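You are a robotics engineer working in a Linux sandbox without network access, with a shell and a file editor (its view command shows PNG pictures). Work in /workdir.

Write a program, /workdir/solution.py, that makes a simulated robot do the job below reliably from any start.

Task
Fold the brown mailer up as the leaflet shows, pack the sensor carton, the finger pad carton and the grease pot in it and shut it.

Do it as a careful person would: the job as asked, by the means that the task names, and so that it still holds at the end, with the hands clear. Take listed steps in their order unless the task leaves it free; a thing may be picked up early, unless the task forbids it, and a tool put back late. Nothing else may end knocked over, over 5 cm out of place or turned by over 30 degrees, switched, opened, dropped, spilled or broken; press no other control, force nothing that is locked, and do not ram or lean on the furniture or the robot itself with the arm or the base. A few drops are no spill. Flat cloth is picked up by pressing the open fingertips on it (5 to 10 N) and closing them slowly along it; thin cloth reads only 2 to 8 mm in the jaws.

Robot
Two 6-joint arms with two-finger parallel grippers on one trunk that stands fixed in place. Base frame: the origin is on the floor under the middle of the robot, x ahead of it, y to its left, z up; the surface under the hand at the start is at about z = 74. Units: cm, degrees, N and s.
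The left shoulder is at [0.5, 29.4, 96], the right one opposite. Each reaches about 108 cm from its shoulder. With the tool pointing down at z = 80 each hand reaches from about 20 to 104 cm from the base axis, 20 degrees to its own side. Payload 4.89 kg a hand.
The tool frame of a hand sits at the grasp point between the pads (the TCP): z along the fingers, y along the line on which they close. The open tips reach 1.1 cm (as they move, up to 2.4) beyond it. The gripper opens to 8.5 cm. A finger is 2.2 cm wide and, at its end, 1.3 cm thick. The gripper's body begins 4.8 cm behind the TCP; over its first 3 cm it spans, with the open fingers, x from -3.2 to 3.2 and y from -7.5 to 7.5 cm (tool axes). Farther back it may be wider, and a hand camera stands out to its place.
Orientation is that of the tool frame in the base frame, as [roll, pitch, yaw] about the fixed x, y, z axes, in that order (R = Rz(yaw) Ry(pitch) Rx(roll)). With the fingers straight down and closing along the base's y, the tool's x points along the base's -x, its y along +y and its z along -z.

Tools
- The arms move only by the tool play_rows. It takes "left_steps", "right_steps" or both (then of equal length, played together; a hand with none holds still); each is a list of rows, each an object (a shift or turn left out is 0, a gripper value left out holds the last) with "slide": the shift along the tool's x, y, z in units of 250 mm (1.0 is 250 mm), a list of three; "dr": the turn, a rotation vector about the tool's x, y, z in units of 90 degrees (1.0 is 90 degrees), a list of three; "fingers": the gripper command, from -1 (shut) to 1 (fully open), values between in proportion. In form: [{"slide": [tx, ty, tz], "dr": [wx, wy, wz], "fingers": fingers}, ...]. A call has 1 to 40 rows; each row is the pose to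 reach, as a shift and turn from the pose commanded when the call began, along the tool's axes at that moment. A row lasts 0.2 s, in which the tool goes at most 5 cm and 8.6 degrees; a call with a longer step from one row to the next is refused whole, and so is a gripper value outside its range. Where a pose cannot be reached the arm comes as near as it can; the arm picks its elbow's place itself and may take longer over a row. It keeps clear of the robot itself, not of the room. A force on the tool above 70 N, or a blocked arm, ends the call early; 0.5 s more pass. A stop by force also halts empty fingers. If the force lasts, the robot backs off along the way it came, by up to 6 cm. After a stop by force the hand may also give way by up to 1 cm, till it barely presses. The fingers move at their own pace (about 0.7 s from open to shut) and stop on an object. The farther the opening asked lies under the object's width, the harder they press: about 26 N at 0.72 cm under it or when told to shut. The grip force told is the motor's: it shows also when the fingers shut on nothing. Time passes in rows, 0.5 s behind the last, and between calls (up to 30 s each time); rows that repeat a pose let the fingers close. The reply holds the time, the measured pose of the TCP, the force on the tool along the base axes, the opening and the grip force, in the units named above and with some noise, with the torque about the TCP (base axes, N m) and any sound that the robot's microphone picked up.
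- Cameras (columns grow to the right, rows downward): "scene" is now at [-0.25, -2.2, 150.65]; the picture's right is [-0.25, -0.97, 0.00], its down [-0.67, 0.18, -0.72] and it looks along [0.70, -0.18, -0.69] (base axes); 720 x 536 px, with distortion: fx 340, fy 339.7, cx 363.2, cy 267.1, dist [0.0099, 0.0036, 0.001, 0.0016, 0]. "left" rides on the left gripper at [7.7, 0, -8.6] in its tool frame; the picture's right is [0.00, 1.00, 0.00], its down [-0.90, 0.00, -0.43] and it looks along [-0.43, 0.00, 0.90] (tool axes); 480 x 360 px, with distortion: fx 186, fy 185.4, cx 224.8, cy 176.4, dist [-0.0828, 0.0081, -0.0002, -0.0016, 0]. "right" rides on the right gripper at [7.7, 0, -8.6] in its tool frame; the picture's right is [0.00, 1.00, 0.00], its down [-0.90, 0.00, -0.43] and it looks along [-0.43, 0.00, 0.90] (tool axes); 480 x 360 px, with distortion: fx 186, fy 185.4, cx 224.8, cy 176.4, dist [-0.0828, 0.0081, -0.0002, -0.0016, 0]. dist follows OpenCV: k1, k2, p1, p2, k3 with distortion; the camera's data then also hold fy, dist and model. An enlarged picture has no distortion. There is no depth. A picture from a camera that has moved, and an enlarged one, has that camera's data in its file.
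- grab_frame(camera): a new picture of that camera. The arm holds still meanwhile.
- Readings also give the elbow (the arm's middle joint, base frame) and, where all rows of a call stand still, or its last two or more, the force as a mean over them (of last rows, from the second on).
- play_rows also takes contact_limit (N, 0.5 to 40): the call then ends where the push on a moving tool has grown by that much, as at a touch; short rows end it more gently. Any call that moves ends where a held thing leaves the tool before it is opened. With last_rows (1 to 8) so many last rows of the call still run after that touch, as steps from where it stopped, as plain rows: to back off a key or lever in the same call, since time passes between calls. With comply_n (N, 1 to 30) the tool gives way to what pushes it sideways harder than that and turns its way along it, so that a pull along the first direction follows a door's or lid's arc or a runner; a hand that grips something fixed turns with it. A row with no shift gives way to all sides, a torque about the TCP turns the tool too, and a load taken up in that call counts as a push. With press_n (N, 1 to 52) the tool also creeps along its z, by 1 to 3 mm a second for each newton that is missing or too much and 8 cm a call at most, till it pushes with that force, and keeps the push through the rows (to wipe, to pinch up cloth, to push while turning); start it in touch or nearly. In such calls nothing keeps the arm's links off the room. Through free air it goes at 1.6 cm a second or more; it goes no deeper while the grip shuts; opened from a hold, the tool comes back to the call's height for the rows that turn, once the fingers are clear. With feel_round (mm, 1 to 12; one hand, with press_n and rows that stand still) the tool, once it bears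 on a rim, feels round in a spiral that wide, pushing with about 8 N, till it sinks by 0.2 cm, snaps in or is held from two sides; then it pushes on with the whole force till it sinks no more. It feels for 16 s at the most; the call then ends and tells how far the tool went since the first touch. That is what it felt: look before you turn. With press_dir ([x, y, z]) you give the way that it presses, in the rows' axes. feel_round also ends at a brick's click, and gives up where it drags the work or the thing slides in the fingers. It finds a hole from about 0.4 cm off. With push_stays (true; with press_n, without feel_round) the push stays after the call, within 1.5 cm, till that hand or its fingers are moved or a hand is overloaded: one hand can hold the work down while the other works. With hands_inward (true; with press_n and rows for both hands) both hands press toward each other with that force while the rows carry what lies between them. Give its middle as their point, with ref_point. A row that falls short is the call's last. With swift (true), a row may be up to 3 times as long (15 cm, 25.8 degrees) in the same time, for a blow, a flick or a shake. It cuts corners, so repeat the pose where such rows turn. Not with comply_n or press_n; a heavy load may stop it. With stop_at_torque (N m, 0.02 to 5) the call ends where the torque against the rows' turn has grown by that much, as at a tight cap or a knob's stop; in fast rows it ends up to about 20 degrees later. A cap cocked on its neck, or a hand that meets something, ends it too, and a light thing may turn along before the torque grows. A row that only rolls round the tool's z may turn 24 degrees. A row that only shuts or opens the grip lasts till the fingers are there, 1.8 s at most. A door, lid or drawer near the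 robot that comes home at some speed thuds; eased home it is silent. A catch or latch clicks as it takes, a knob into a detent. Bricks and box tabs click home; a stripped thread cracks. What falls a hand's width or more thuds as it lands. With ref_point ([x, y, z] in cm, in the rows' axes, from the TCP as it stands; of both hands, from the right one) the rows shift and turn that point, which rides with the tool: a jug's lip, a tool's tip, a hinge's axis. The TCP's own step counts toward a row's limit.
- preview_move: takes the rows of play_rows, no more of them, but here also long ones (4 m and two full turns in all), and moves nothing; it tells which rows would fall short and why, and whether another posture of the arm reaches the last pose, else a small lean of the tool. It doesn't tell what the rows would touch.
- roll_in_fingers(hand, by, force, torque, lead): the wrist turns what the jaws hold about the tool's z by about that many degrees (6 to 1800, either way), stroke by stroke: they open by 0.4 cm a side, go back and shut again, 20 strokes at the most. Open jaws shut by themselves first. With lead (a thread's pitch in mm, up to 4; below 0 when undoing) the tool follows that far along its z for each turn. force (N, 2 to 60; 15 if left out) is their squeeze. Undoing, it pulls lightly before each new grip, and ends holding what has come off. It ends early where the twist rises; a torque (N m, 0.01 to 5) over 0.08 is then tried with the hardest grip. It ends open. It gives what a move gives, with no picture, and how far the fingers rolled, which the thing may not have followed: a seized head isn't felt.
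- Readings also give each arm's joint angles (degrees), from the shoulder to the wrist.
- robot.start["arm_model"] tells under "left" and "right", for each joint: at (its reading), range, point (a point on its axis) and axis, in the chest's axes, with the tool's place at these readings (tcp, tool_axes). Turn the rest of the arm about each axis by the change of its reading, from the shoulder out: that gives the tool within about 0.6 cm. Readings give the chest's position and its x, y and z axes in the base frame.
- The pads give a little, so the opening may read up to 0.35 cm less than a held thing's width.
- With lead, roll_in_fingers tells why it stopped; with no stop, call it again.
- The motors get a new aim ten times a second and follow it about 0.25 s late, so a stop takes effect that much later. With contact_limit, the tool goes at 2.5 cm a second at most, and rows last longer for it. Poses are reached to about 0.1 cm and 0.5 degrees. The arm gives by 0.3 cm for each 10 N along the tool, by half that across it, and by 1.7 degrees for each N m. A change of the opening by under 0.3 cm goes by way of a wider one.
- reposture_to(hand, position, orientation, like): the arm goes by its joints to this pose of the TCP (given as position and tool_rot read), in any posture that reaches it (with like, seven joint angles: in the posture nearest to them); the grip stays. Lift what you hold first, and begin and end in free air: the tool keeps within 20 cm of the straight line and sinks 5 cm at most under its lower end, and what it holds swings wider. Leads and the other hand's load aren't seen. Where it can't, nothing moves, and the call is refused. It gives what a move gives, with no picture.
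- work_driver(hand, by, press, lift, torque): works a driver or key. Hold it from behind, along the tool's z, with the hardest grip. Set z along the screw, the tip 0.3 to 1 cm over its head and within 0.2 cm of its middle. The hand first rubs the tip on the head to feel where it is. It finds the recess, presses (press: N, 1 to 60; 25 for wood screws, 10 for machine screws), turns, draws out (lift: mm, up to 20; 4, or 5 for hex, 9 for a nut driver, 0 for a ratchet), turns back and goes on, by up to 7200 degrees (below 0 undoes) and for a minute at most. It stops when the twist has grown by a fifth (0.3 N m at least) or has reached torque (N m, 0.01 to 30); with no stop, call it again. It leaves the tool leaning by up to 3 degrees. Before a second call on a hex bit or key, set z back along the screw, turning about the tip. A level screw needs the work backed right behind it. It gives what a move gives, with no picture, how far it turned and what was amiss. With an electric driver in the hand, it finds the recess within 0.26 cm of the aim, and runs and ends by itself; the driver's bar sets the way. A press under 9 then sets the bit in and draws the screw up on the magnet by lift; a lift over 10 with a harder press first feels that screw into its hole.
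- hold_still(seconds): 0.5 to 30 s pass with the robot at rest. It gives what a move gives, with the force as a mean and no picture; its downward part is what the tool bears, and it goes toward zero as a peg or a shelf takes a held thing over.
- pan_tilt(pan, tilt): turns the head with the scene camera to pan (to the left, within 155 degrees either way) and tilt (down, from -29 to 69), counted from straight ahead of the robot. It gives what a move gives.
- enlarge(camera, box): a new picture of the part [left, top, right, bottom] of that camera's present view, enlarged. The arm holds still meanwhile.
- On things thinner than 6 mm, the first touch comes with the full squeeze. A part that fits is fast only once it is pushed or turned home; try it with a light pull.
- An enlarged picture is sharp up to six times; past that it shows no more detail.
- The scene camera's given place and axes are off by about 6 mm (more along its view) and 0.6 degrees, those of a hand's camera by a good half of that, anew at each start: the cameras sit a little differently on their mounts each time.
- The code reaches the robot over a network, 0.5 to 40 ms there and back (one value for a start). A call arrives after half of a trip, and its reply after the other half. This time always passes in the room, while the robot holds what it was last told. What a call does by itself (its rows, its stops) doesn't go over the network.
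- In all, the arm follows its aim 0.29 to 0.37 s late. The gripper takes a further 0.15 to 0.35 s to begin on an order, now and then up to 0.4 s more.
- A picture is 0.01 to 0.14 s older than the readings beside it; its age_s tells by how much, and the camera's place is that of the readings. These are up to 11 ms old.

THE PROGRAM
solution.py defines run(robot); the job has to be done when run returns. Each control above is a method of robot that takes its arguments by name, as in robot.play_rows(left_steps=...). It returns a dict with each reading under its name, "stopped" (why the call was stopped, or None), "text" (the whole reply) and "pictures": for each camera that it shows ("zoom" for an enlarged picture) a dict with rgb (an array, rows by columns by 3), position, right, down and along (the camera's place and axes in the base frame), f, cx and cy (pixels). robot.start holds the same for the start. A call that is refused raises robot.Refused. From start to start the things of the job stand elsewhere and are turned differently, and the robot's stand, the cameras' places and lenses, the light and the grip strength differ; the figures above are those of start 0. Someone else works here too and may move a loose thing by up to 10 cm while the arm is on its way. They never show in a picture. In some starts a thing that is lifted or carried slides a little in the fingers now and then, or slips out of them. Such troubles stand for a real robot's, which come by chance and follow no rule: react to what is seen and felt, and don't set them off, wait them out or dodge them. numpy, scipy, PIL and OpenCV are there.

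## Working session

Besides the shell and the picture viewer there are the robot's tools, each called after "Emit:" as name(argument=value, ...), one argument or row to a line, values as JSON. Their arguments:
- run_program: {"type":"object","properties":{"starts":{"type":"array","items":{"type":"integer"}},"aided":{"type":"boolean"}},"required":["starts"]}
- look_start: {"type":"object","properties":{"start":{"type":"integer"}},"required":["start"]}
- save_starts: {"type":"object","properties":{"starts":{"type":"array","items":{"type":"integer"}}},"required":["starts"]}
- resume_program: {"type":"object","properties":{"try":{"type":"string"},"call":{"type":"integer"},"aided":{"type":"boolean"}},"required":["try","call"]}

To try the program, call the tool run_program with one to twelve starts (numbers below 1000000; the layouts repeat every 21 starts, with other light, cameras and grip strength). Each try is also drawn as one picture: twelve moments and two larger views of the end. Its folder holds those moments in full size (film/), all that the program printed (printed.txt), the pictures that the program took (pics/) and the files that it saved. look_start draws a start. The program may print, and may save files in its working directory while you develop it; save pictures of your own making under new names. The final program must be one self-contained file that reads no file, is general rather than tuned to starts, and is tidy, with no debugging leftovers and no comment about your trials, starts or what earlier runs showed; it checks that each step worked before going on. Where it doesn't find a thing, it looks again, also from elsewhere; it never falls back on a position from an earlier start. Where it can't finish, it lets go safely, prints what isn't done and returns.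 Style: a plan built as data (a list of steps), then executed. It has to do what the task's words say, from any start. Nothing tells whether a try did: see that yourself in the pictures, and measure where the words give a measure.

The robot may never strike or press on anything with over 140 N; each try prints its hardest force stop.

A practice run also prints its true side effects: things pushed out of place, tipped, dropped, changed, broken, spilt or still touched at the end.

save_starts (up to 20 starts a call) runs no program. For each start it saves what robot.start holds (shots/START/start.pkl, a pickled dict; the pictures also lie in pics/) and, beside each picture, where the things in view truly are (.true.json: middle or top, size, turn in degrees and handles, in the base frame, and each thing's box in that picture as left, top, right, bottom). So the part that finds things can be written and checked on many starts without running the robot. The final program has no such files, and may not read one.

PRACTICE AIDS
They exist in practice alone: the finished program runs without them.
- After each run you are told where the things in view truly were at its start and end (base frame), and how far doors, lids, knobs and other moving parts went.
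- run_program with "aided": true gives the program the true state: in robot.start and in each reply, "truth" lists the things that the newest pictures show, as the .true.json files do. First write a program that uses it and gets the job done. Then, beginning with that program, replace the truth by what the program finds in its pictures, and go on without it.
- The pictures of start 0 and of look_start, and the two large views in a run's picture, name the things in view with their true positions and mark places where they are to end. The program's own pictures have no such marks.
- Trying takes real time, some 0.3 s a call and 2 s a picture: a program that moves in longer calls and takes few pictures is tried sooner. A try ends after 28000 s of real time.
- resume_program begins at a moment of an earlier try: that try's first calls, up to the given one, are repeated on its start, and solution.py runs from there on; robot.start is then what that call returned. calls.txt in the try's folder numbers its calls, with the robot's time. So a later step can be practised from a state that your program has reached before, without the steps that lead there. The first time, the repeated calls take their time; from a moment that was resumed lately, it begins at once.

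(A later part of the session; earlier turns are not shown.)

View /workdir/m0.png

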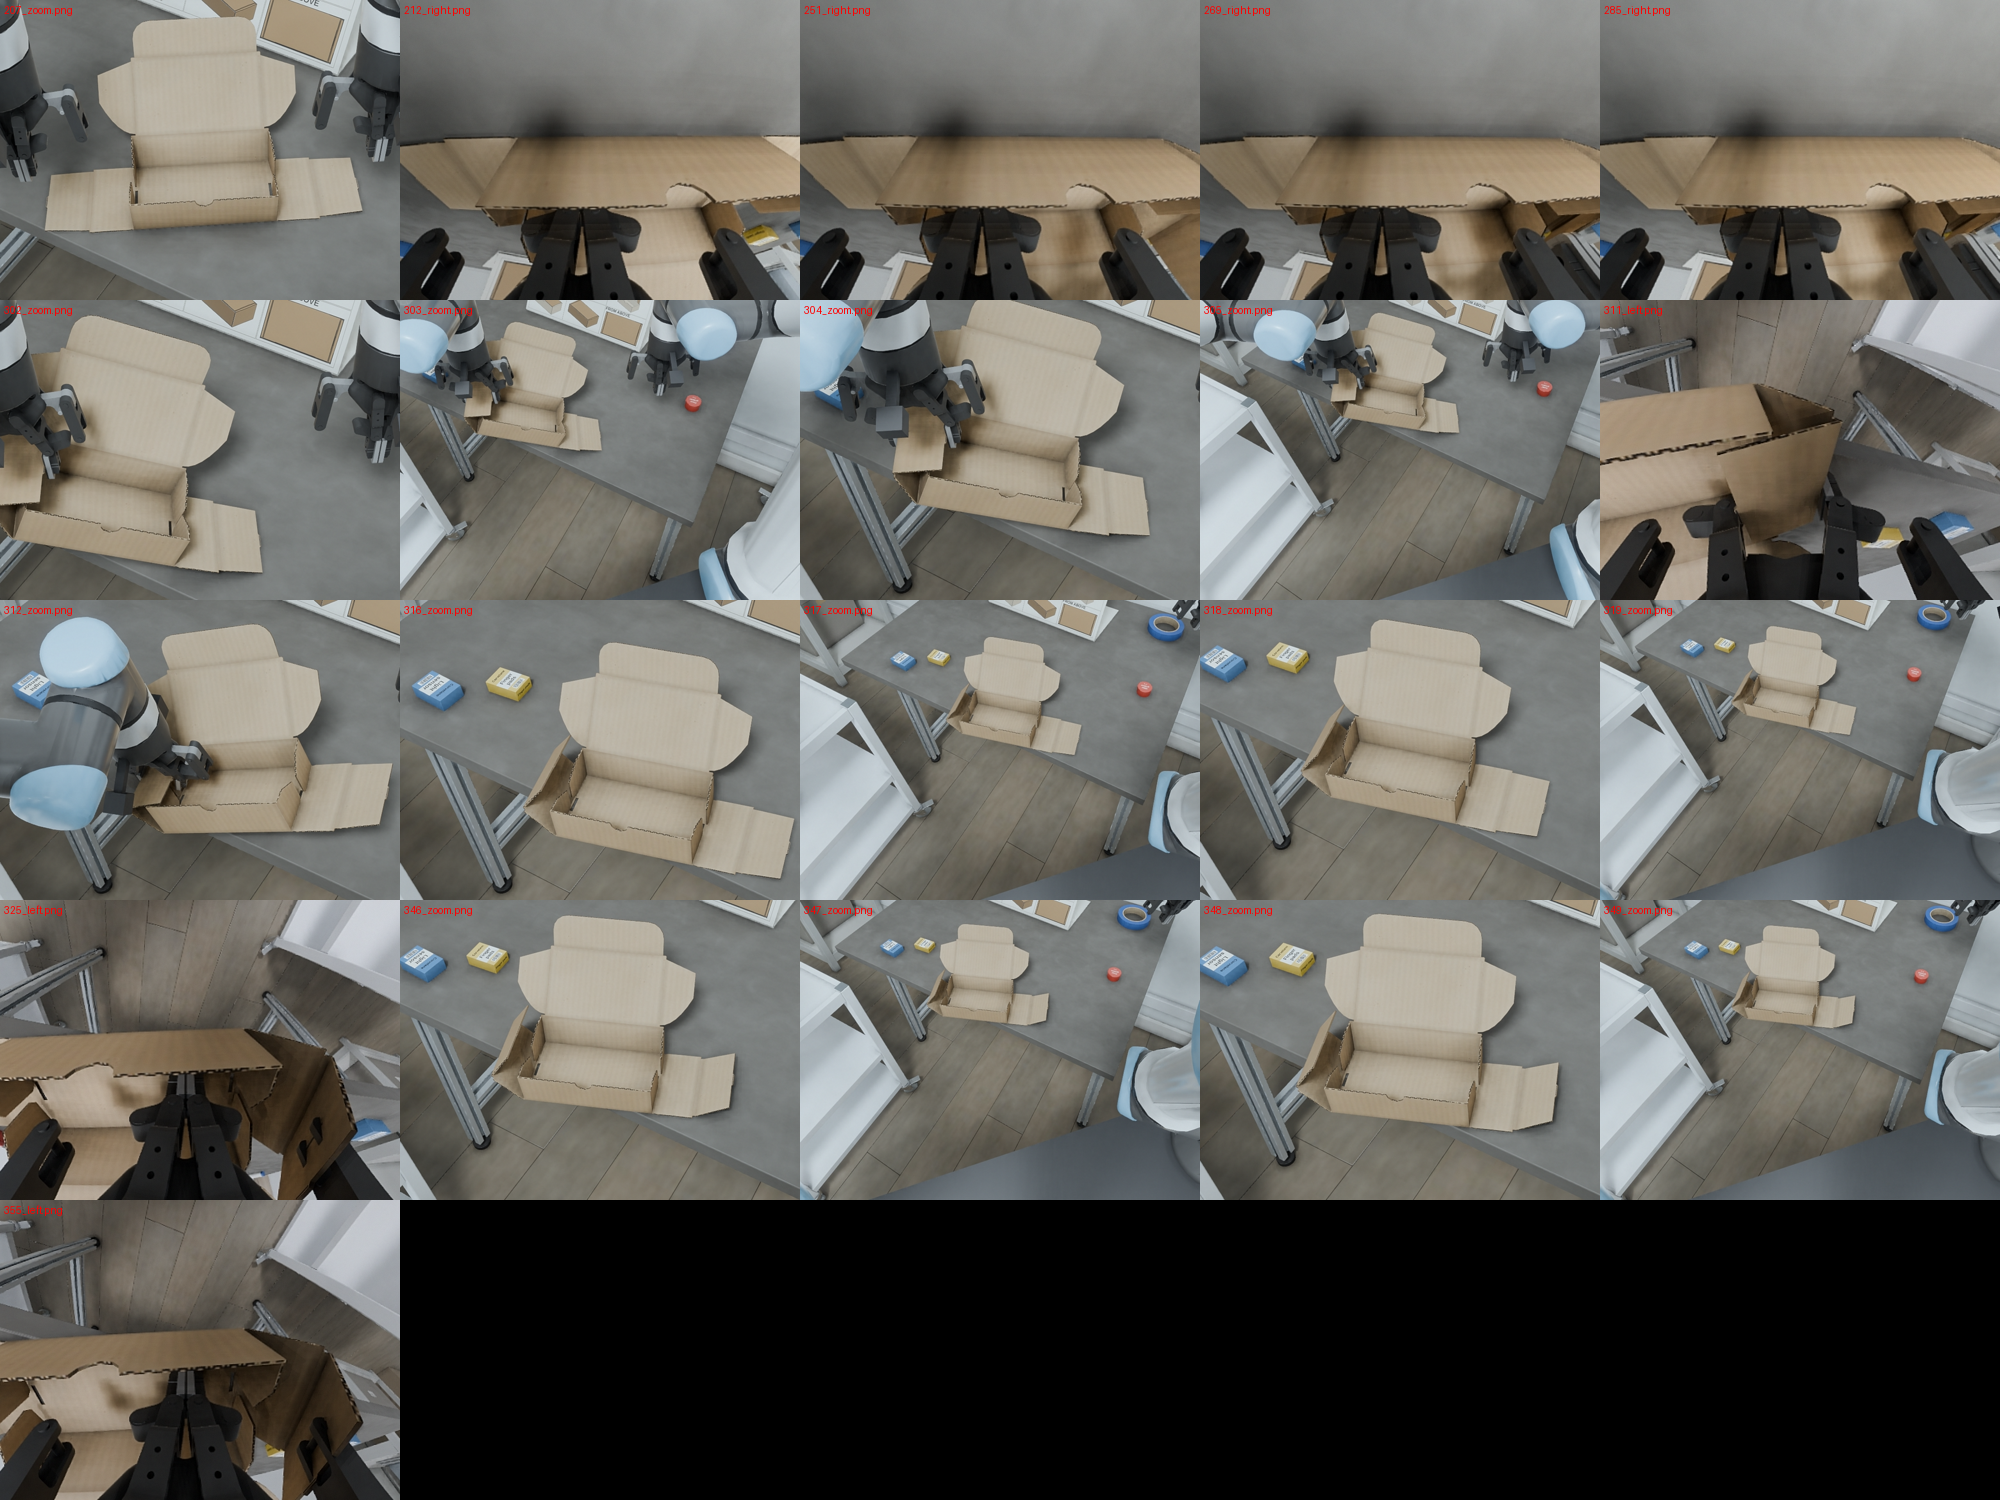

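```bash
cd /workdir; P=runs/063_start408/pics; python3 mont.py m0.png 3 640 $P/251_right.png $P/269_right.png $P/285_right.png $P/302_zoom.png $P/311_left.png $P/316_zoom.png; cut -c1-200 runs/063_start408/calls.txt | sed -n 165,216p | tr '\n' ';'; cat src/b_poses.py
```

```text
165 425.7 s hold_still;166 428.2 s play_rows;167 429.8 s play_rows;168 431.2 s play_rows;169 436.1 s play_rows;170 436.1 s enlarge;171 441.4 s play_rows;172 444.2 s play_rows;173 446.4 s play_rows;174 447.8 s play_rows;175 447.8 s grab_frame;176 452.1 s play_rows;177 453.5 s play_rows;178 454.9 s play_rows;179 456.1 s play_rows;180 457.6 s play_rows;181 458.9 s play_rows;182 462.3 s play_rows;183 465.1 s play_rows;184 469.1 s play_rows;185 470.3 s play_rows;186 473.6 s play_rows;187 475.6 s play_rows;188 478.0 s play_rows;189 482.2 s play_rows;190 487.7 s hold_still;191 489.7 s play_rows;192 490.9 s play_rows;193 492.1 s play_rows;194 493.3 s play_rows;195 494.5 s play_rows;196 495.7 s play_rows;197 496.9 s play_rows;198 498.1 s play_rows;199 499.3 s play_rows;200 500.5 s play_rows;201 501.7 s play_rows;202 502.9 s play_rows;203 504.1 s play_rows;204 505.3 s play_rows;205 506.5 s play_rows;206 511.0 s hold_still;207 514.0 s play_rows;208 515.6 s play_rows;209 517.2 s play_rows;210 518.6 s play_rows;211 518.6 s grab_frame;212 522.0 s play_rows;213 525.2 s play_rows;214 527.2 s play_rows;215 528.6 s play_rows;216 530.6 s play_rows;
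# --------------------------------------------------------------------------------- hand poses, in the mailer's frame

BACK_WALL_AT_REST = 88.


def spoke(out, deg):
    """The direction that is turned up by an angle from a level one."""
    return np.array([out[0] * cos(deg), out[1] * cos(deg), sin(deg)])


def pushing(point, normal, R):
    """Closed fingers that touch the plane through a point from the side of its normal."""
    slant, half = (unit(normal) @ R)[:2], np.array([1.1, 1.3])
    corner = -half * np.clip(slant * 4, -1, 1)
    return tip_at(point + unit(normal) * (half @ abs(slant) + corner @ slant), R, 0., corner)


def standing(u, v, R):
    """Closed fingers with their lowest corner on the card."""
    return tip_at([u, v, CARD + 1.1 * abs(R[2, 0]) + 1.3 * abs(R[2, 1])], R)


def aside(side):
    return tip_at([side * 19, -8, 14], attitude(FRONT))


def flap_holder(side, camera=1, lean=15., out=12.8):
    """Open fingertips on a side wall that still lies flat."""
    return tip_at([side * out, 0, CARD + 1.1 * sin(lean)], attitude([side * camera, 0], lean), 7.)


def floor_holder(side):
    """Closed fingers on the floor, between the ears of their own end."""
    return standing(side * 4.7, -1.3, attitude(FRONT, 15))


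def rim_holder(side, overhang):
    """Closed fingers on the front end of a finished side wall; with no overhang the lid's wing passes them."""
    return tip_at([side * (8.7 - overhang), -3.6, 5.45 + overhang * .4], attitude([side, 0], 22), 0., (-1.1, 0))


def ridge(u, wall, lid):
    """A point of the tuck flap's crease, for the angles of back wall and lid to the table."""
    return np.array([u, 5.1, CARD / 2]) + 5.18 * spoke((0, 1), wall) + 9.97 * spoke((0, 1), lid)


def over_ridge(side, u, wall, lid, deep, lean=0., opening=0.):
    """Fingers astride the tuck flap's crease, their ends deep beyond it (or short of it, below 0)."""
    R = attitude([side, 0], lean, (0, 1))
    return tip_at(ridge(side * u, wall, lid) + R[:, 2] * deep, R, opening)


def on_tuck(side, lid, tuck, opening=0.):
    return over_ridge(side, 3., BACK_WALL_AT_REST, lid, -1.8, 90. - lid - tuck, opening)


def on_lid(side, opening=0.):
    return tip_at(ridge(side * 3., BACK_WALL_AT_REST, 90) - UP, attitude([side, 0], 20), opening)


def behind_ear(side, end, angle):
    """The finger behind an ear of the front (end -1) or back (end 1) wall, for the ear's angle.

    It pushes low, so as not to tip the wall, but for the last ear, whose wall is propped by then.
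    """
    along = np.array([side * cos(angle), -end * sin(angle), 0])
    normal = np.array([side * sin(angle), end * cos(angle), 0])
    propped = (side, end) == (LEFT, -1)
    if end < 0:
        swing = np.interp(angle, [-10, 20, 120], [-20, 10, 85])
        camera = [-side * cos(swing), -sin(swing)]
        R = attitude(camera, np.interp(angle, [55, 90, 130], [2 if propped else 18, 13, 8]), normal)
    else:
        swing = np.interp(angle, [20, 120], [10, 85])
        camera = [side * cos(swing), -sin(swing)]
        R = attitude(camera, np.interp(angle, [0, 60, 120], [42, 30, 14]), np.add(camera, [side * .6, 0]))
    height = np.interp(angle, [50, 90, 130, 155], [3.1 if propped else 2.3, 2.3, 2.3, 1.1])
    hinge = np.array([side * 8.85, end * 5.1, height])
    return pushing(hinge + along * np.interp(angle, [40, 90], [3.3, 2.6]) + normal * CARD / 2, normal, R)


def ear_sweep(side, end):
    """The finger's way round an ear's edge and on, till the ear is bent well past square."""
    sweep = [behind_ear(side, end, angle) for angle in [*range(10, 151, 10), 159]]
    if end < 0:
        return [behind_ear(side, end, angle) for angle in range(-60, 10, 10)] + sweep
    return [sweep[0].shifted([side * du, dv, 0]) for du, dv in ((3.5, 5.7), (-1.1, 5.3), (-.2, 2.5))] + sweep


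def beyond_tab(side):
    """Closed fingers by the end of a side wall that still lies flat."""
    return pushing(np.array([side * 21, 0, 2.]), (side, 0, 0), attitude([side, 0]))


def outer_pad(side, point, lean, opening):
    """Fingers that lean outward, with the lower edge of the outer pad at a point."""
    return tip_at(point + spoke((-side, 0), lean) * opening / 2, attitude(FRONT, lean, [side, 0]), opening)


def astride_wall(side, height, lean, opening, out=0.):
    """Open fingers over a side wall, the outer one against it."""
    return outer_pad(side, np.array([side * (9.37 + out), 1., height]), lean, opening)


def round_wall(side, height, opening):
    """Upright fingers on both faces of a finished side wall."""
    return tip_at([side * 8.88, 1., height], attitude(FRONT), opening)


def behind_wing(side, angle):
    along, normal = np.array([side * cos(angle), -sin(angle), 0]), np.array([side * sin(angle), cos(angle), 0])
    hinge = ridge(side * 8.27, BACK_WALL_AT_REST, 90) * (1, 1, 0) + UP * 11.6
    return pushing(hinge + along * 3.4 + normal * CARD / 2, normal, attitude(FRONT, 60, [side, 0]))


def behind_lid(side, lid, down, lean, opening):
    """Open fingers, the far one with its end on the outside of the lid, some way down from the tuck flap."""
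    point = (ridge(side, BACK_WALL_AT_REST, lid) - down * spoke((0, 1), max(lid, 90 + lean))
             + CARD / 2 * spoke((0, 1), lid - 90))
    return tip_at(point - spoke((0, 1), lean) * opening / 2, attitude([side, 0], lean, FRONT), opening)


def across_corner(side, lid, tuck, down_lid, down_tuck):
    """One finger's end on the outside of the lid and the other's on the outside of the tuck flap."""
    corner = ridge(side, BACK_WALL_AT_REST, lid)
    far = corner - down_lid * spoke((0, 1), lid) + CARD / 2 * spoke((0, 1), lid - 90)
    near = corner + down_tuck * spoke((0, 1), lid + tuck) + CARD / 2 * spoke((0, 1), lid + tuck - 90)
    R = attitude([side, 0], heading((far - near)[1:]), FRONT)
    return tip_at((far + near) / 2, R, float(np.linalg.norm(far - near)))
```

View /workdir/m0.png

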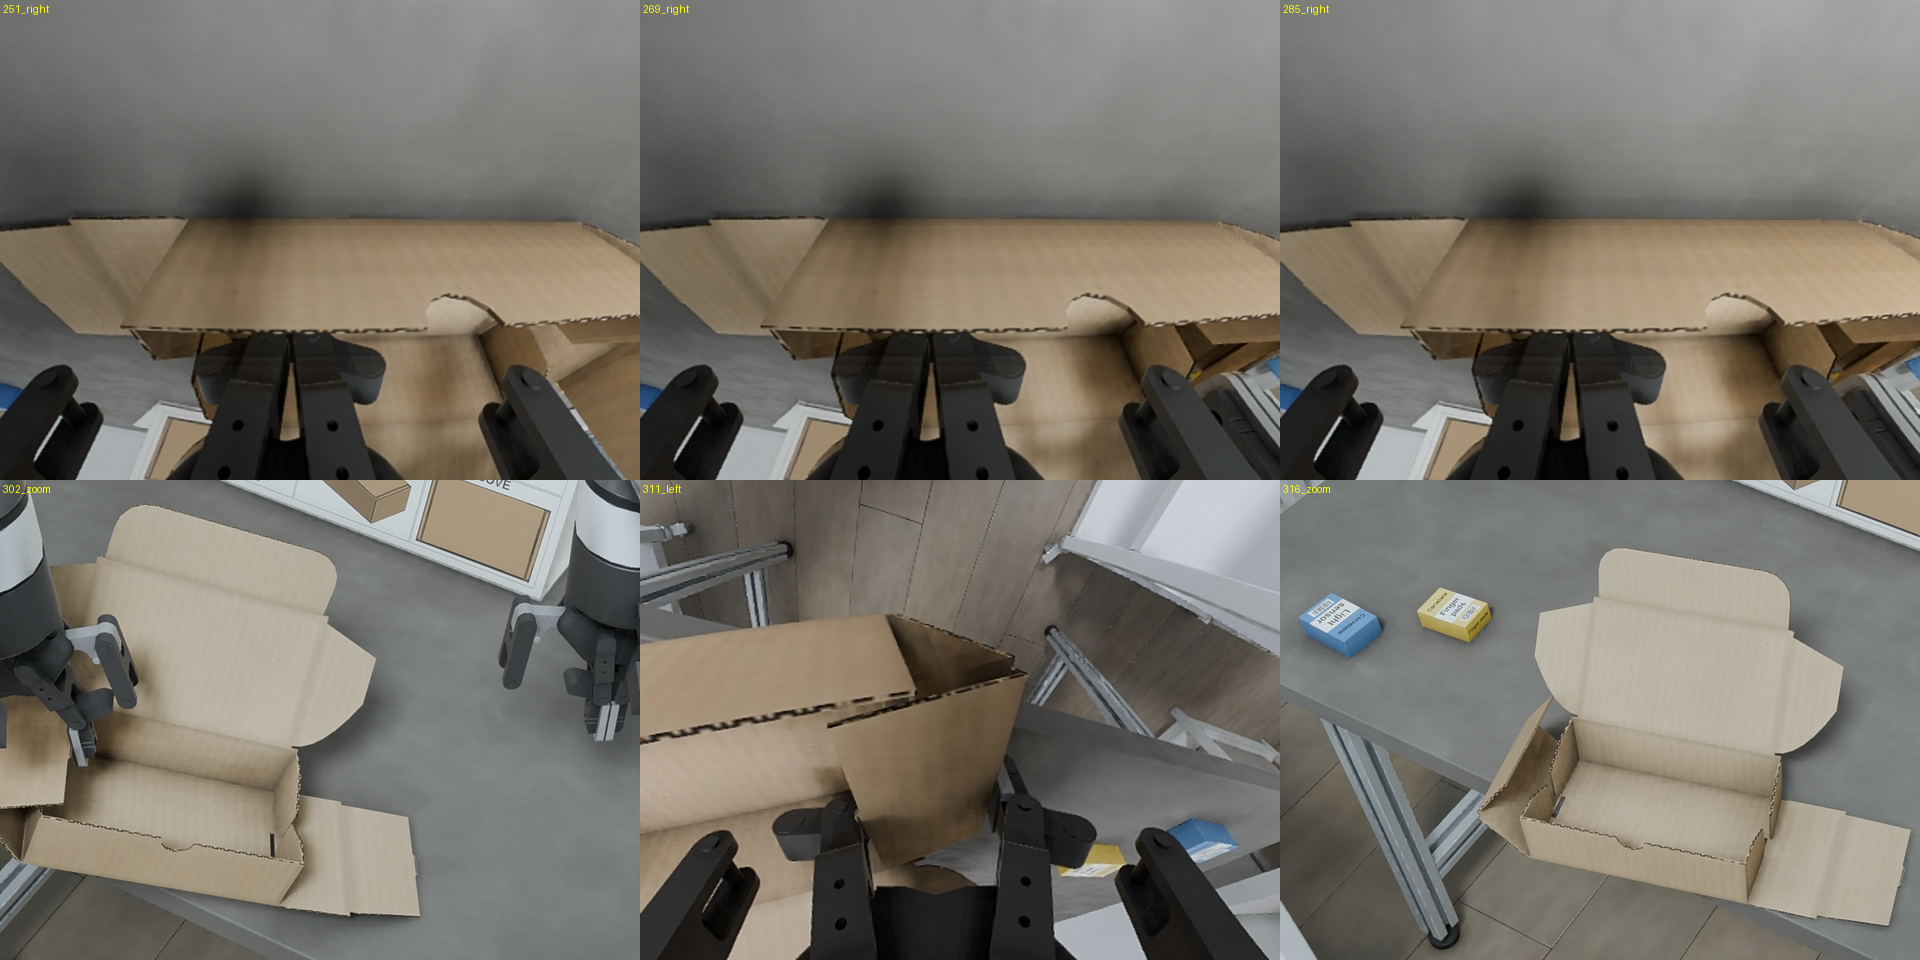

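```bash
cd /workdir; for d in runs/05[3-9]_* runs/06[0-2]_*; do grep -h "push " $d/log.txt 2>/dev/null | awk -v d=$d '{print NF, d, $0}'; done | sort -n | awk '{c[$1]++} END{for(k in c) print k, c[k]}' | sort -n; for d in runs/05[3-9]_* runs/06[0-2]_*; do grep -h "push " $d/log.txt 2>/dev/null | awk -v d=$d '{print NF, d, $0}'; done | sort -n | tail -12 | cut -c1-220;  for d in runs/05[3-9]_* runs/06[0-2]_*; do grep -h "push " $d/log.txt 2>/dev/null | awk -v d=$d '{print NF, d, $0}'; done | sort -n | head -5 | cut -c1-220; cat sec; cat src/x_debug.py
```

```text
6 1
7 22
8 55
9 51
10 23
11 8
12 9
13 13
14 14
15 27
15 runs/059_start274    push 0.00/-5 0.00/-2 0.00/1 0.00/8 0.01/10 0.07/17 0.15/18 0.24/22 0.34/22 0.40/25 0.56/28 0.61/29 0.70/32 0.83/34
15 runs/059_start276    push 0.00/-10 0.00/-4 0.00/0 0.00/4 0.07/9 0.11/12 0.13/15 0.16/18 0.22/23 0.30/27 0.33/30 0.40/34 0.48/35 0.52/41
15 runs/059_start280    push 0.00/-10 0.00/-4 0.00/-2 0.00/5 0.02/8 0.06/12 0.10/16 0.19/21 0.39/21 0.46/24 0.51/25 0.62/30 0.69/35 0.79/36
15 runs/059_start291    push 0.00/-9 0.00/-5 0.00/1 0.00/4 0.00/9 0.03/13 0.05/15 0.15/22 0.32/22 0.37/26 0.42/28 0.51/31 0.57/34 0.70/35
15 runs/060_start297    push 0.00/-8 0.00/-0 0.00/4 0.02/7 0.03/11 0.09/15 0.20/18 0.23/23 0.31/26 0.37/31 0.43/32 0.50/35 0.60/40 0.66/42
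15 runs/061_start304    push 0.00/-12 0.00/-7 0.00/-1 0.00/4 0.03/11 0.06/15 0.11/19 0.31/16 0.47/18 0.58/22 0.61/24 0.67/28 0.75/32 0.80/35
15 runs/061_start306    push 0.00/-8 0.00/-6 0.00/2 0.00/7 0.02/12 0.05/14 0.10/17 0.33/18 0.43/20 0.56/23 0.61/25 0.64/29 0.72/35 0.81/37
15 runs/061_start309    push 0.00/-10 0.00/-5 0.00/2 0.00/5 0.05/11 0.12/15 0.18/16 0.24/22 0.33/25 0.44/28 0.52/33 0.56/32 0.67/37 0.72/40
15 runs/061_start310    push 0.00/-9 0.00/-3 0.00/1 0.00/6 0.02/10 0.07/14 0.11/18 0.21/20 0.39/19 0.46/25 0.54/26 0.58/32 0.62/34 0.72/37
15 runs/062_start316    push 0.00/-9 0.00/-3 0.00/3 0.00/8 -0.01/15 0.08/17 0.34/17 0.41/18 0.51/23 0.59/27 0.63/29 0.67/34 0.73/38 0.78/41
15 runs/062_start318    push 0.00/-7 0.00/-4 0.00/2 0.00/5 0.03/10 0.09/15 0.12/18 0.25/19 0.41/22 0.48/25 0.54/28 0.62/33 0.69/34 0.78/37
15 runs/062_start327    push 0.00/-6 0.00/-3 0.00/2 0.00/7 0.02/10 0.07/12 0.12/16 0.21/19 0.42/19 0.51/24 0.59/27 0.68/30 0.75/33 0.83/33
6 runs/060_start305    push 0.00/7 0.03/12 0.07/19 0.24/16 0.57/15
7 runs/053_start175    push 0.00/5 0.04/12 0.06/17 0.29/16 0.51/13 0.65/17
7 runs/053_start191    push 0.00/4 0.00/8 0.01/11 0.06/18 0.06/23 0.60/15
7 runs/053_start203    push 0.00/2 0.00/10 -0.01/15 0.02/19 0.42/15 0.58/16
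7 runs/053_start206    push 0.00/1 0.00/9 0.02/12 0.09/19 0.43/14 0.57/18
#!/bin/bash
# sec RUN from to
awk -v a="^== $2 " -v b="^== $3 " '$0~a{p=1} $0~b{p=0} p' /workdir/runs/$1/log.txt | grep -v '^==' | sed -E 's/^#([0-9]+) [0-9]+s /\1 /; s/  +/ /g' | cut -c1-${4:-110} | tr '\n' '|'; echo


import pickle, traceback, time, os
LOG = open('log.txt', 'w')
feel = []; TRUTH = {}; SEEN = set(); NCALL = [0]; JOB = [None]; STEP = ['']
def note(*a):
    print(*[x if not isinstance(x, Frame) else f'({x.x:.1f} {x.y:.1f} {x.yaw:.1f})' for x in a], file=LOG, flush=True)
def take_truth(r):
    if r.get('truth') is not None and r.get('truth') != []:
        SEEN.clear()
        for t in r['truth']:
            n = t['name'].replace('brown mailer ', '')
            if n in TRUTH and 'now' not in t and 'inside' not in n and math.dist(t['centre'], TRUTH[n]['centre']) > 1.5 and JOB[0] and min(math.dist(r.get(h + '_position', (0, 0, 0)), t['centre']) for h in ('left', 'right')) > (16 if 'mailer' in n else 4) and 'left_position' in r:
                note(f'#{NCALL[0]} JUMP', n, TRUTH[n]['centre'], t['centre'], np.round(r['left_position']), np.round(r['right_position']))
            TRUTH[n] = t; SEEN.add(n)
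def noted(rig, tool, r):
    NCALL[0] += 1; take_truth(r)
    if r.get('stopped') and 'changed by' not in r['stopped']: note(f'#{NCALL[0]}   stop:', r['stopped'][11:75])
    extra = [l for l in r['text'].split('\n') if 'heard' in l or 'short' in l]
    if extra: note('   !!', ' | '.join(extra)[:160])
def true_frame():
    m = TRUTH.get('brown mailer')
    if not m: return None
    A = [[0, 0]]; B = [m['centre'][:2]]
    for k, uv in {'left outer wall': (-9.08, 0), 'right outer wall': (9.08, 0), 'front wall': (0, -5.1), 'back wall': (0, 5.1)}.items():
        if k in SEEN: A.append(uv); B.append(TRUTH[k]['pivot'][:2])
    A = np.array(A) @ [1, 1j]; B = np.array(B) @ [1, 1j]
    w = np.sum((B - B.mean()) * np.conj(A - A.mean())) + 70 * np.exp(1j * math.radians(m['yaw'])); w /= abs(w); c = B.mean() - w * A.mean()
    return Frame(c.real, c.imag, 74., math.degrees(np.angle(w)))
LAST = {}
def show(job, tag):
    rig = job.rig; out = [f"#{NCALL[0]} {rig.reading['t']:.0f}s {tag}"]; F = job.frame
    for s in NAMES:
        f = job.force(s)
        if np.linalg.norm(f - LAST.get(s, 0)) > 2.5: out.append(f"{NAMES[s][0]}F[{f[0]:.0f} {f[1]:.0f} {f[2]:.0f}]"); LAST[s] = f
    for s in NAMES:
        if rig.reading[NAMES[s] + '_finger_force'] > 3 and tag.startswith('pinch') and rig.pose(s).opening > .05: out.append(f"{NAMES[s][0]}o{rig.pose(s).opening:.2f}")
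    for k, t in sorted(TRUTH.items()):
        if 'now' in t and k in SEEN and abs(t['now'] - LAST.get(k, 0)) >= 2.5:
            LAST[k] = t['now']; out.append(''.join(w[0] for w in k.split()).upper() + f"={t['now']:.0f}")
    T = true_frame()
    if T:
        e = [*F.local(T.origin)[:2], wrap(T.yaw - F.yaw)]
        if tag.startswith(('found', 'calib', 'survey')) or np.abs((np.array(e) - LAST.get('e', 0)) / [1, 1, 5]).max() > .18:
            out.append(f'e[{e[0]:.2f} {e[1]:.2f} {e[2]:.1f}]'); LAST['e'] = np.array(e)
        for it in ITEMS:
            if it.name in SEEN:
                t = TRUTH[it.name]; q = T.local(t['centre'])
                if abs(q[0]) < 11 and abs(q[1]) < 8 and np.linalg.norm(q - LAST.get(it, 99)) > .3:
                    LAST[it] = q; out.append(f"{it.name[0]}({q[0]:.1f} {q[1]:.1f} {q[2]:.1f} {wrap(t['yaw'] - T.yaw, 180):.0f})")
    note(*out)
def sighted(job, item, camera, fit, frame):
    t = TRUTH.get(item.name); e = ''
    if t and frame: e = f"e[{frame.x - t['centre'][0]:.2f} {frame.y - t['centre'][1]:.2f} {0 if item.round else wrap(frame.yaw - t['yaw'], 180):.0f}]"
    note(f'#{NCALL[0]} sight {item.name[0]} {camera} {fit:.2f}', frame, e)
def seen(rig, camera, picture, balls):
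    job = JOB[0]
    pickle.dump(dict(camera=camera, picture={k: v for k, v in picture.items() if k != 'rgb'}, png=cv2.imencode('.png', np.asarray(picture['rgb']))[1], balls=balls, mount=rig.mounts[camera],
                     truth=dict(TRUTH), true=true_frame() and tuple(true_frame()), step=STEP[0], frame=job.frame and tuple(job.frame), folds=dict(job.folds)), open(f'view_{NCALL[0]:03d}_{camera}.pkl', 'wb'))
def unsafe(rig, paths):
    poses = dict(rig.aims); g = 99
    for k in range(max(map(len, paths.values()))):
        poses.update({side: path[k] for side, path in paths.items() if k < len(path)}); g = min(g, gap(*(arm_balls(s, p) for s, p in poses.items())))
    note('UNSAFE gap', round(g, 1), [(s, round(min(posture(s, p).spare for p in v), 1), round(max(abs(posture(s, p).roll) for p in v))) for s, v in paths.items()])
def failed(job, trouble):
    note('TROUBLE', trouble, [f'{f.name}:{f.lineno}' for f in traceback.extract_tb(trouble.__traceback__)][1:])
    if job.frame: show(job, 'failed')
def ended(job):
    if job.frame: show(job, 'end')
def topple_some(job):
    rig = job.rig; k = int(abs(rig.robot.start['left_position'][0]) * 100) % 2
    for item in (POT, (SENSOR, FINGER_PADS)[k]):
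        try:
            job.where(item); t = TRUTH[item.name]; f = Frame(*t['centre'][:2], 74., t['yaw']); best = None
            for side, turned, sign in itertools.product(NAMES, range(0, 360, 20) if item.round else (90, 270), (1, -1)):
                cam = f.axes @ turn(UP, turned)[:, 1]; R0 = attitude(cam, -40 * sign, cam); R1 = attitude(cam, 50 * sign, cam)
                c0 = f.origin + UP * item.height / 2; c1 = f.origin + UP * (item.width / 2 + .1)
                a = tip_at(c0 - R0[:, 2] * .1 + UP * .1, R0, item.length); b = tip_at(c1 - R1[:, 2] * .1 + R1 @ R0.T @ UP * .1, R1, item.length)
                ps = [a.backed(10), a, a.shifted(UP * 4), a.toward(b, .5).shifted(UP * 4), b.shifted(UP * 3), b, b.backed(10)]
                if reachable(side, ps, 1.5):
                    sc = min(min(job.table.headroom(hand_balls(p._replace(opening=8.)), 74.), 2) for p in ps) + .01 * min(posture(side, p).spare for p in ps) + .5 * (sign > 0)
                    if all((hand_balls(p)[:, 2] - hand_balls(p)[:, 3])[hand_balls(p)[:, 3] > 1.5].min() > 74.2 for p in ps) and (best is None or sc > best[0]): best = (sc, side, ps)
            if best is None or best[0] < -.5: note('cannot topple', item.name, best and best[0]); continue
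            _, side, ps = best; job.go_home(-side); rig.travel({side: ps[0]._replace(opening=8.5)}, 96); rig.grab(NAMES[side])
            t2 = TRUTH[item.name]
            if math.dist(t2['centre'], t['centre']) > .5: note('moved before toppling'); job.go_home(side); job.look_for(item); continue
            if not rig.move(side, [ps[1]._replace(opening=8.2)], 1., contact_limit=8.):
                rig.move(side, [ps[1]._replace(opening=0.)], hold=6); rig.move(side, [p._replace(opening=0.) for p in ps[2:5]], 1.5); rig.move(side, [ps[5]._replace(opening=0.)], .4, contact_limit=4.)
            rig.move(side, [rig.aims[side]._replace(opening=8.2)], hold=5); rig.move(side, [rig.aims[side].backed(10)], 2.); rig.grab(NAMES[side]); note('TOPPLED', TRUTH[item.name]); job.go_home(side)
        except Trouble as e: note('topple trouble', e); job.withdraw()
def put_beside(job, item):
    rig = job.rig; rng = np.random.default_rng(int(abs(rig.robot.start['left_position'][0]) * 100) + ITEMS.index(item))
    try:
        side = job.pick(item)
        if side is None: return
        start, frame = rig.aims[side], job.table.items[item]; out = np.sign(job.place_of(item)[0])
        for _ in range(200):
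            u, v = (out * rng.uniform(12.2, 14.5), rng.uniform(-5, 3)) if rng.random() < .6 else (rng.uniform(-8, 8), rng.uniform(-10.5, -8.5))
            spot = job.frame.point([u, v, 0]); R = turn(UP, rng.uniform(-90, 90))
            end = Pose(spot + R @ (start.p - frame.origin) + UP * 1.5, R @ start.R, 0.)
            if on_grid(job.table.room, [spot]) < 3: continue
            way = job.clear_way(side, start, end, 8.)
            if way and gap(arm_balls(side, end._replace(opening=item.width + 1)), job.obstacles()) > 0:
                rig.move(side, [p._replace(opening=0.) for p in way], 3., hold=2, carrying=True)
                del job.grasps[side]; hand = rig.aims[side]._replace(opening=max(rig.pose(side).opening, item.width) + .6)
                rig.move(side, [hand], hold=5); rig.move(side, [lifted(side, hand, 74 + 14)], 3.); note('PUT BESIDE', item.name, round(u, 1), round(v, 1))
                job.table.items[item] = Frame(*hand.p[:2], frame.z, frame.yaw); job.look_for(item); return
        note('no place beside'); job.withdraw()
    except Trouble as e: note('beside trouble', e); job.withdraw()
def skip(job, index, step):
    if JOB[0] is None:
        JOB[0] = job; take_truth(job.rig.robot.start)
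        if RESUME:
            st = pickle.loads(RESUME); NCALL[0] = st['ncall']; LAST['from'] = st['index']
            job.frame, job.goal, job.near, job.folds = Frame(*st['frame']), Frame(*st['goal']), st['near'], st['folds']
            job.table = Table(np.unpackbits(st['top'])[:GRID[..., 0].size].reshape(GRID.shape[:2]) > 0, {ITEMS[i]: Frame(*f) for i, f in st['items0']})
            job.table.items = {ITEMS[i]: Frame(*f) for i, f in st['items']}
            job.rig.mounts = st['mounts']; job.rig.lenses = {c: dict(l, rgb=np.zeros(l['rgb'], np.uint8)) for c, l in st['lenses'].items()}
            job.rig.lens_poses = {s: Pose(*p) for s, p in st['lens_poses'].items()}; job.rig.aims = {s: Pose(*p) for s, p in st['aims'].items()}
    if index < LAST.get('from', 0) or index > UNTIL: return True
    if TOPPLE and index == 3: topple_some(job)
    if BESIDE and index in (13, 14, 15): put_beside(job, step.arguments[0])
    STEP[0] = step.name; note(f'== {index} {step.name} at call {NCALL[0]}')
    if job.table:
        LAST.setdefault('items0', [(ITEMS.index(i), tuple(f)) for i, f in job.table.items.items()])
        pickle.dump(dict(ncall=NCALL[0], index=index, frame=tuple(job.frame), goal=tuple(job.goal), near=job.near, folds=job.folds, top=np.packbits(job.table.bare), items0=LAST['items0'],
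                         items=[(ITEMS.index(i), tuple(f)) for i, f in job.table.items.items()], mounts=job.rig.mounts, lenses={c: dict(l, rgb=np.shape(l['rgb'])) for c, l in job.rig.lenses.items()},
                         lens_poses={s: tuple(p) for s, p in job.rig.lens_poses.items()}, aims={s: tuple(p) for s, p in job.rig.aims.items()}), open(f'state_{index}.pkl', 'wb'))
    return False
```

```bash
cd /workdir; cat src/d_rig.py; sed -n 478,545p src/f_job.py
```

```text
# ------------------------------------------------------------------------------------------------------------ moving

def stepped(start, poses, speed=4.5, spin=8.):
    """The rows from a start through the poses, with at most speed cm and spin degrees from one to the next."""
    rows = []
    for pose in poses:
        count = max(np.linalg.norm(pose.p - start.p) / speed, np.linalg.norm(rotation_between(start.R, pose.R)) / spin)
        count = max(1, math.ceil(count - 1e-6))
        rows += [start.toward(pose, (k + 1) / count) for k in range(count)]
        start = pose
    return rows


def within_reach(side, pose, room=1.):
    """A pose drawn in toward the arm's base, or pushed out from it, as far as the arm demands."""
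    inward = unit((arm_base(side) - pose.p) * (1, 1, 0))
    for _ in range(3):
        arm = posture(side, pose)
        pose = pose.shifted(inward * 1.1 * (max(0., 1. - arm.spare) - max(0., room - arm.room)))
    return pose


def lifted(side, pose, height):
    return within_reach(side, pose.raised(height))


def crossing(side, start, goal):
    """The waypoints from one pose to another that keep the wrist off the body and its roll inside its range."""
    middle = start.toward(goal, .5)
    unwound = middle._replace(R=attitude(arm_base(side) - middle.p))
    ways = [[goal]] + [[within_reach(side, via, 6.), goal] for via in (middle, unwound)]
    return next((way for way in ways if reachable(side, stepped(start, way), 0.)), ways[-1])


class Rig:
    """The robot's two arms and its cameras, in the base frame."""

    def __init__(self, robot):
        self.robot, self.reading = robot, robot.start
        self.aims = {side: self.pose(side) for side in NAMES}
        self.lenses = dict(robot.start['pictures'])
        self.lens_poses = dict(self.aims)
        self.mounts = {camera: np.zeros(6) for camera in self.lenses}
        self.clicked = False

    def pose(self, side):
        name = NAMES[side]
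        R = Rotation.from_euler('xyz', self.reading[f'{name}_tool_rot'], degrees=True).as_matrix()
        return Pose(np.array(self.reading[f'{name}_position'], float), R, min(self.reading[f'{name}_opening'], 8.5))

    def force(self, side):
        return np.array(self.reading[f'{NAMES[side]}_wrist_force'], float)

    def call(self, tool, **arguments):
        try:
            reply = getattr(self.robot, tool)(**arguments)
        except self.robot.Refused as refusal:
            raise Trouble(f'{tool} was refused: {refusal}') from refusal
        if 'left_position' in reply:
            self.reading = reply
        self.clicked |= 'click' in reply['text']
        noted(self, tool, reply)  #D
        return reply

    def sync(self, side):
        """Takes the hand's measured pose as the one that the next rows start from."""
        self.aims[side] = self.pose(side)._replace(opening=self.aims[side].opening)

    def is_safe(self, paths):
        """Whether the arms can follow the paths without meeting each other."""
        poses = dict(self.aims)
        for k in range(max(map(len, paths.values()))):
            poses.update({side: path[k] for side, path in paths.items() if k < len(path)})
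            if gap(*(arm_balls(side, pose) for side, pose in poses.items())) < -.8:
                return False
        return all(reachable(side, path, 0.) for side, path in paths.items())

    def row(self, side, pose, with_fingers):
        aim = self.aims[side]
        row = {'slide': ((pose.p - aim.p) @ aim.R / 25).tolist(), 'dr': (rotation_between(aim.R, pose.R) / 90).tolist()}
        return dict(row, fingers=float(np.clip(pose.opening / 4.25 - 1, -1, 1))) if with_fingers else row

    def play(self, paths, carrying=False, **options):
        """Plays each hand's rows; gives the reason if they were stopped.

        What slides between the fingers stops a call as a lost load does, so the rows go on unless a load is gone.
        """
        if not self.is_safe(paths):
            unsafe(self, paths)  #D
            raise Trouble('the arms cannot take that way')
        resumed = 0
        while any(paths.values()):
            length = min(max(map(len, paths.values())), 40)
            batch = {side: (path + [(path or [self.aims[side]])[-1]] * length)[:length] for side, path in paths.items()}
            steps = {f'{NAMES[side]}_steps': [self.row(side, pose, not options) for pose in rows]
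                     for side, rows in batch.items()}
            reply = self.call('play_rows', **steps, **options)
            stopped = reply['stopped'] or ('a pose was out of reach' if 'out of reach' in reply['text'] else None)
            for side, rows in batch.items():
                self.aims[side] = rows[-1]
                if stopped or 'press_n' in options:
                    self.sync(side)
            slid = re.search(r'row (\d+).*left the tool', stopped or '')
            if stopped and (not slid or resumed > 5 or carrying and not all(map(self.has_load, paths))):
                return stopped
            paths = {side: path[int(slid[1]) - 1 if slid else length:] for side, path in paths.items()}
            if slid:
                paths = {side: stepped(self.aims[side], path[:1], 1.5) + path[1:] for side, path in paths.items()}
                resumed += 1
        return None

    def move(self, side, poses, speed=4.5, spin=8., hold=0, **options):
        rows = stepped(self.aims[side], poses, speed, spin)
        return self.play({side: rows + rows[-1:] * hold}, **options)

    def route(self, side, goal, height):
        """The three legs of a way that goes up to a height, across, and down to a goal."""
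        start = self.aims[side]
        up, over = lifted(side, start, height), lifted(side, goal, height)
        return stepped(start, [up]), stepped(up, crossing(side, up, over)), stepped(over, [goal], 3.5) + [goal] * 2

    def travel(self, goals, height):
        """Takes hands through free air to their goals: together if they can, else in turn."""
        legs = {side: self.route(side, goal, height) for side, goal in goals.items()}
        lengths = np.max([list(map(len, route)) for route in legs.values()], 0)
        paths = {side: [row for leg, length in zip(route, lengths) for row in leg + leg[-1:] * (length - len(leg))]
                 for side, route in legs.items()}
        if len(goals) > 1 and not self.is_safe(paths):
            for side in sorted(goals, key=lambda each: not self.is_safe({each: paths[each]})):
                self.travel({side: goals[side]}, height)
        elif stopped := self.play(paths):
            raise Trouble(stopped)
        for side in goals:
            self.sync(side)

    def wait(self, seconds):
        self.call('hold_still', seconds=seconds)

    def touch(self, side, depth=3., force=3.):
        """Lowers a hand till it touches something."""
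        if not self.move(side, [self.aims[side].shifted(-UP * depth)], .15, contact_limit=force):
            raise Trouble('there was nothing under the fingers')

    def pressing(self, side, force):
        """The options of a call in which a hand presses straight down."""
        return {'press_n': force, 'press_dir': (-UP @ self.aims[side].R).tolist()}

    def is_pressing(self, side):
        return self.force(side)[2] > 8

    def is_gripping(self, side):
        return self.reading[f'{NAMES[side]}_finger_force'] > 3 and self.pose(side).opening > .1

    def has_load(self, side):
        return self.pose(side).opening > 1.4

    def press(self, side, force, preload):
        """Leaves a hand that touches the card pressing on it, with no sideways push but the preload."""
        options = dict(self.pressing(side, force), push_stays=True)
        inward = unit((arm_base(side) - self.aims[side].p) * (1, 1, 0))
        self.move(side, [self.aims[side].shifted(inward * .2 * (not self.is_pressing(side)))], .06, hold=4, **options)
        sideways = (self.force(side) - preload) * (1, 1, 0)
        if np.linalg.norm(sideways) > 3:
            self.move(side, [self.aims[side].shifted(sideways / 40)], .06, hold=2, **options)
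        if self.force(side)[2] < force / 2:
            raise Trouble('the hand does not hold the mailer down')

    def drag(self, side, shift, force):
        """Lowers a hand onto a thing, drags that along the table, and lifts off again."""
        self.touch(side, 5.5)
        options = self.pressing(side, force)
        self.move(side, [self.aims[side]], hold=3, **options)
        self.move(side, [self.aims[side].shifted(shift)], .4, hold=3, **options)
        self.let_go(side)

    def let_go(self, side):
        """Lifts a hand that presses on something."""
        self.move(side, [self.aims[side].shifted(UP * 3.6)], .6, hold=2)
        self.sync(side)

    def view(self, camera, picture):
        balls = np.vstack([arm_balls(side, self.pose(side)) for side in NAMES])
        seen(self, camera, picture, balls)  #D
        return View(camera, picture, self.mounts[camera], balls)

    def grab(self, camera):
        self.lenses[camera] = self.call('grab_frame', camera=camera)['pictures'][camera]
        self.lens_poses.update({side: self.pose(side) for side, name in NAMES.items() if name == camera})
        return self.view(camera, self.lenses[camera])

    def face(self, point):
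        """Turns the head toward a point and takes a picture."""
        offset = np.subtract(point[:3], self.lenses['scene']['position'])
        self.call('pan_tilt', pan=heading(offset), tilt=min(heading((math.hypot(*offset[:2]), -offset[2])), 69.))
        return self.grab('scene')

    def zoom(self, camera, points):
        """An enlarged picture of the part of a camera's view that holds the points."""
        lens = self.lenses[camera]
        for side, name in NAMES.items():
            if name == camera:
                then, now = self.lens_poses[side], self.pose(side)
                points = then.p + (points - now.p) @ now.R @ then.R.T
        pixels = View(camera, lens, self.mounts[camera], np.zeros((0, 4))).project(points)
        whole = np.array(lens['rgb'].shape[1::-1])
        half = whole / 2 * np.clip((np.ptp(pixels, axis=0) / whole).max(), 1 / 6, 1)
        centre = np.clip((pixels.min(0) + pixels.max(0)) / 2, half, whole - half)
        box = [int(edge) for edge in (*(centre - half), *(centre + half))]
        return self.view(camera, self.call('enlarge', camera=camera, box=box)['pictures']['zoom'])

        """Bends a flat flap by friction on its edge, so that it stays ajar; gives its crease's place as felt."""
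        hinge, level = np.array([*hinge, 0.]), spoke(out, 0)

        def finger(point):
            return pushing(point, level, attitude(camera))

        def beyond(distance, height):
            return finger(hinge + level * (length + distance) + UP * height)

        edge = self.feel_edge(side, level, beyond)
        note('   feel', *feel); feel.clear()  #D
        if edge is None:
            return hinge
        pivot, radius = hinge + level * edge, length - .4
        for _ in range(TRIES):
            self.move(side, [finger(pivot + level * radius - UP * .03)], hold=2)
            note(f'   bite {self.force(side) @ level:.1f}')  #D
            radius -= max(0., 9 - self.force(side) @ level) / 30
            arc = [finger(pivot + spoke(out, angle) * radius - UP * .03)
                   for angle in (0, 0, 1.5, 3.5, 6, 9, 13, 18, 24, 30, 36, 42)]
            self.move(side, arc, hold=2)
            show(self, f'42 {edge:.2f} {self.force(side) @ spoke(out, 42):.1f}')  #D
            bent = self.force(side) @ spoke(out, 42) > 2
            self.move(side, [arc[-1].shifted(level * 1.2 - UP * .8), beyond(edge + .7, 1.), beyond(edge + .6, .3)], 1.,
                      hold=1)
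            if bent:
                break
            self.move(side, [beyond(edge + .5, .03)], .15, hold=1)
            radius -= .1
        return pivot

    def lift_flap(self, side, pivot, out, length, finger, drift=(0, 0)):
        """Gets under a flap that is ajar and lifts it to 50 degrees.

        finger gives the hand's pose for a point of contact. The result gives the pose for any angle of the flap.
        """
        def under(angle):
            centre = pivot + np.array([*drift, 0]) * np.clip((angle - 70) / 50, 0, 1)
            point = centre + spoke(out, angle) * (length - np.interp(angle, [30, 50], [.25, 0]) - (angle > 90))
            sink = np.interp(angle, [45, 90], [.7, 1]) if angle <= 90 else np.interp(angle, [90, 180], [0, .15])
            return finger(np.append(point[:2], max(.12, point[2] - sink)))

        self.move(side, [under(0).shifted(spoke(out, 0) * .8)], 1.5, hold=1)
        self.move(side, [under(angle) for angle in (0, 8, 13, 18, 24, 30, 36, 43, 50)], .7, hold=3)
        show(self, '50')  #D
        return under

    def take_lid(self, side, u, grip, to_wall=86.):
        """Pinches the tuck flap, stands the lid upright by it, and slides the fingers down to a grip on the lid."""
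        wall = self.folds.get('back wall', 0.)
        lid = wall + self.folds.get('lid', 0.)
        lean = 90 - lid - self.folds['tuck flap']

        def on_flap(part, opening=0., short=1.4):
            angles = wall + (to_wall - wall) * part, lid + (92 - lid) * part + 12 * sin(180 * part)
            return over_ridge(side, u, *angles, -short, lean * (1 - part), opening)

        above = on_flap(0, 7., 6.5)
        self.travel({side: above}, above.tip[2] + 1)
        self.move(side, [on_flap(0, 7.)], 1.5, hold=1)
        self.pinch(side, [on_flap(0, opening) for opening in (5, 3, 1.5, 0)])
        self.move(side, [on_flap(part) for part in np.linspace(0, 1, 11)], 1.8, hold=1)
        show(self, 'upright')  #D
        self.move(side, [on_flap(1, .9)], hold=2)
        show(self, 'opened')  #D
        self.move(side, [grip._replace(opening=.9)], .8, 5., hold=1)
        self.pinch(side, [grip])
```

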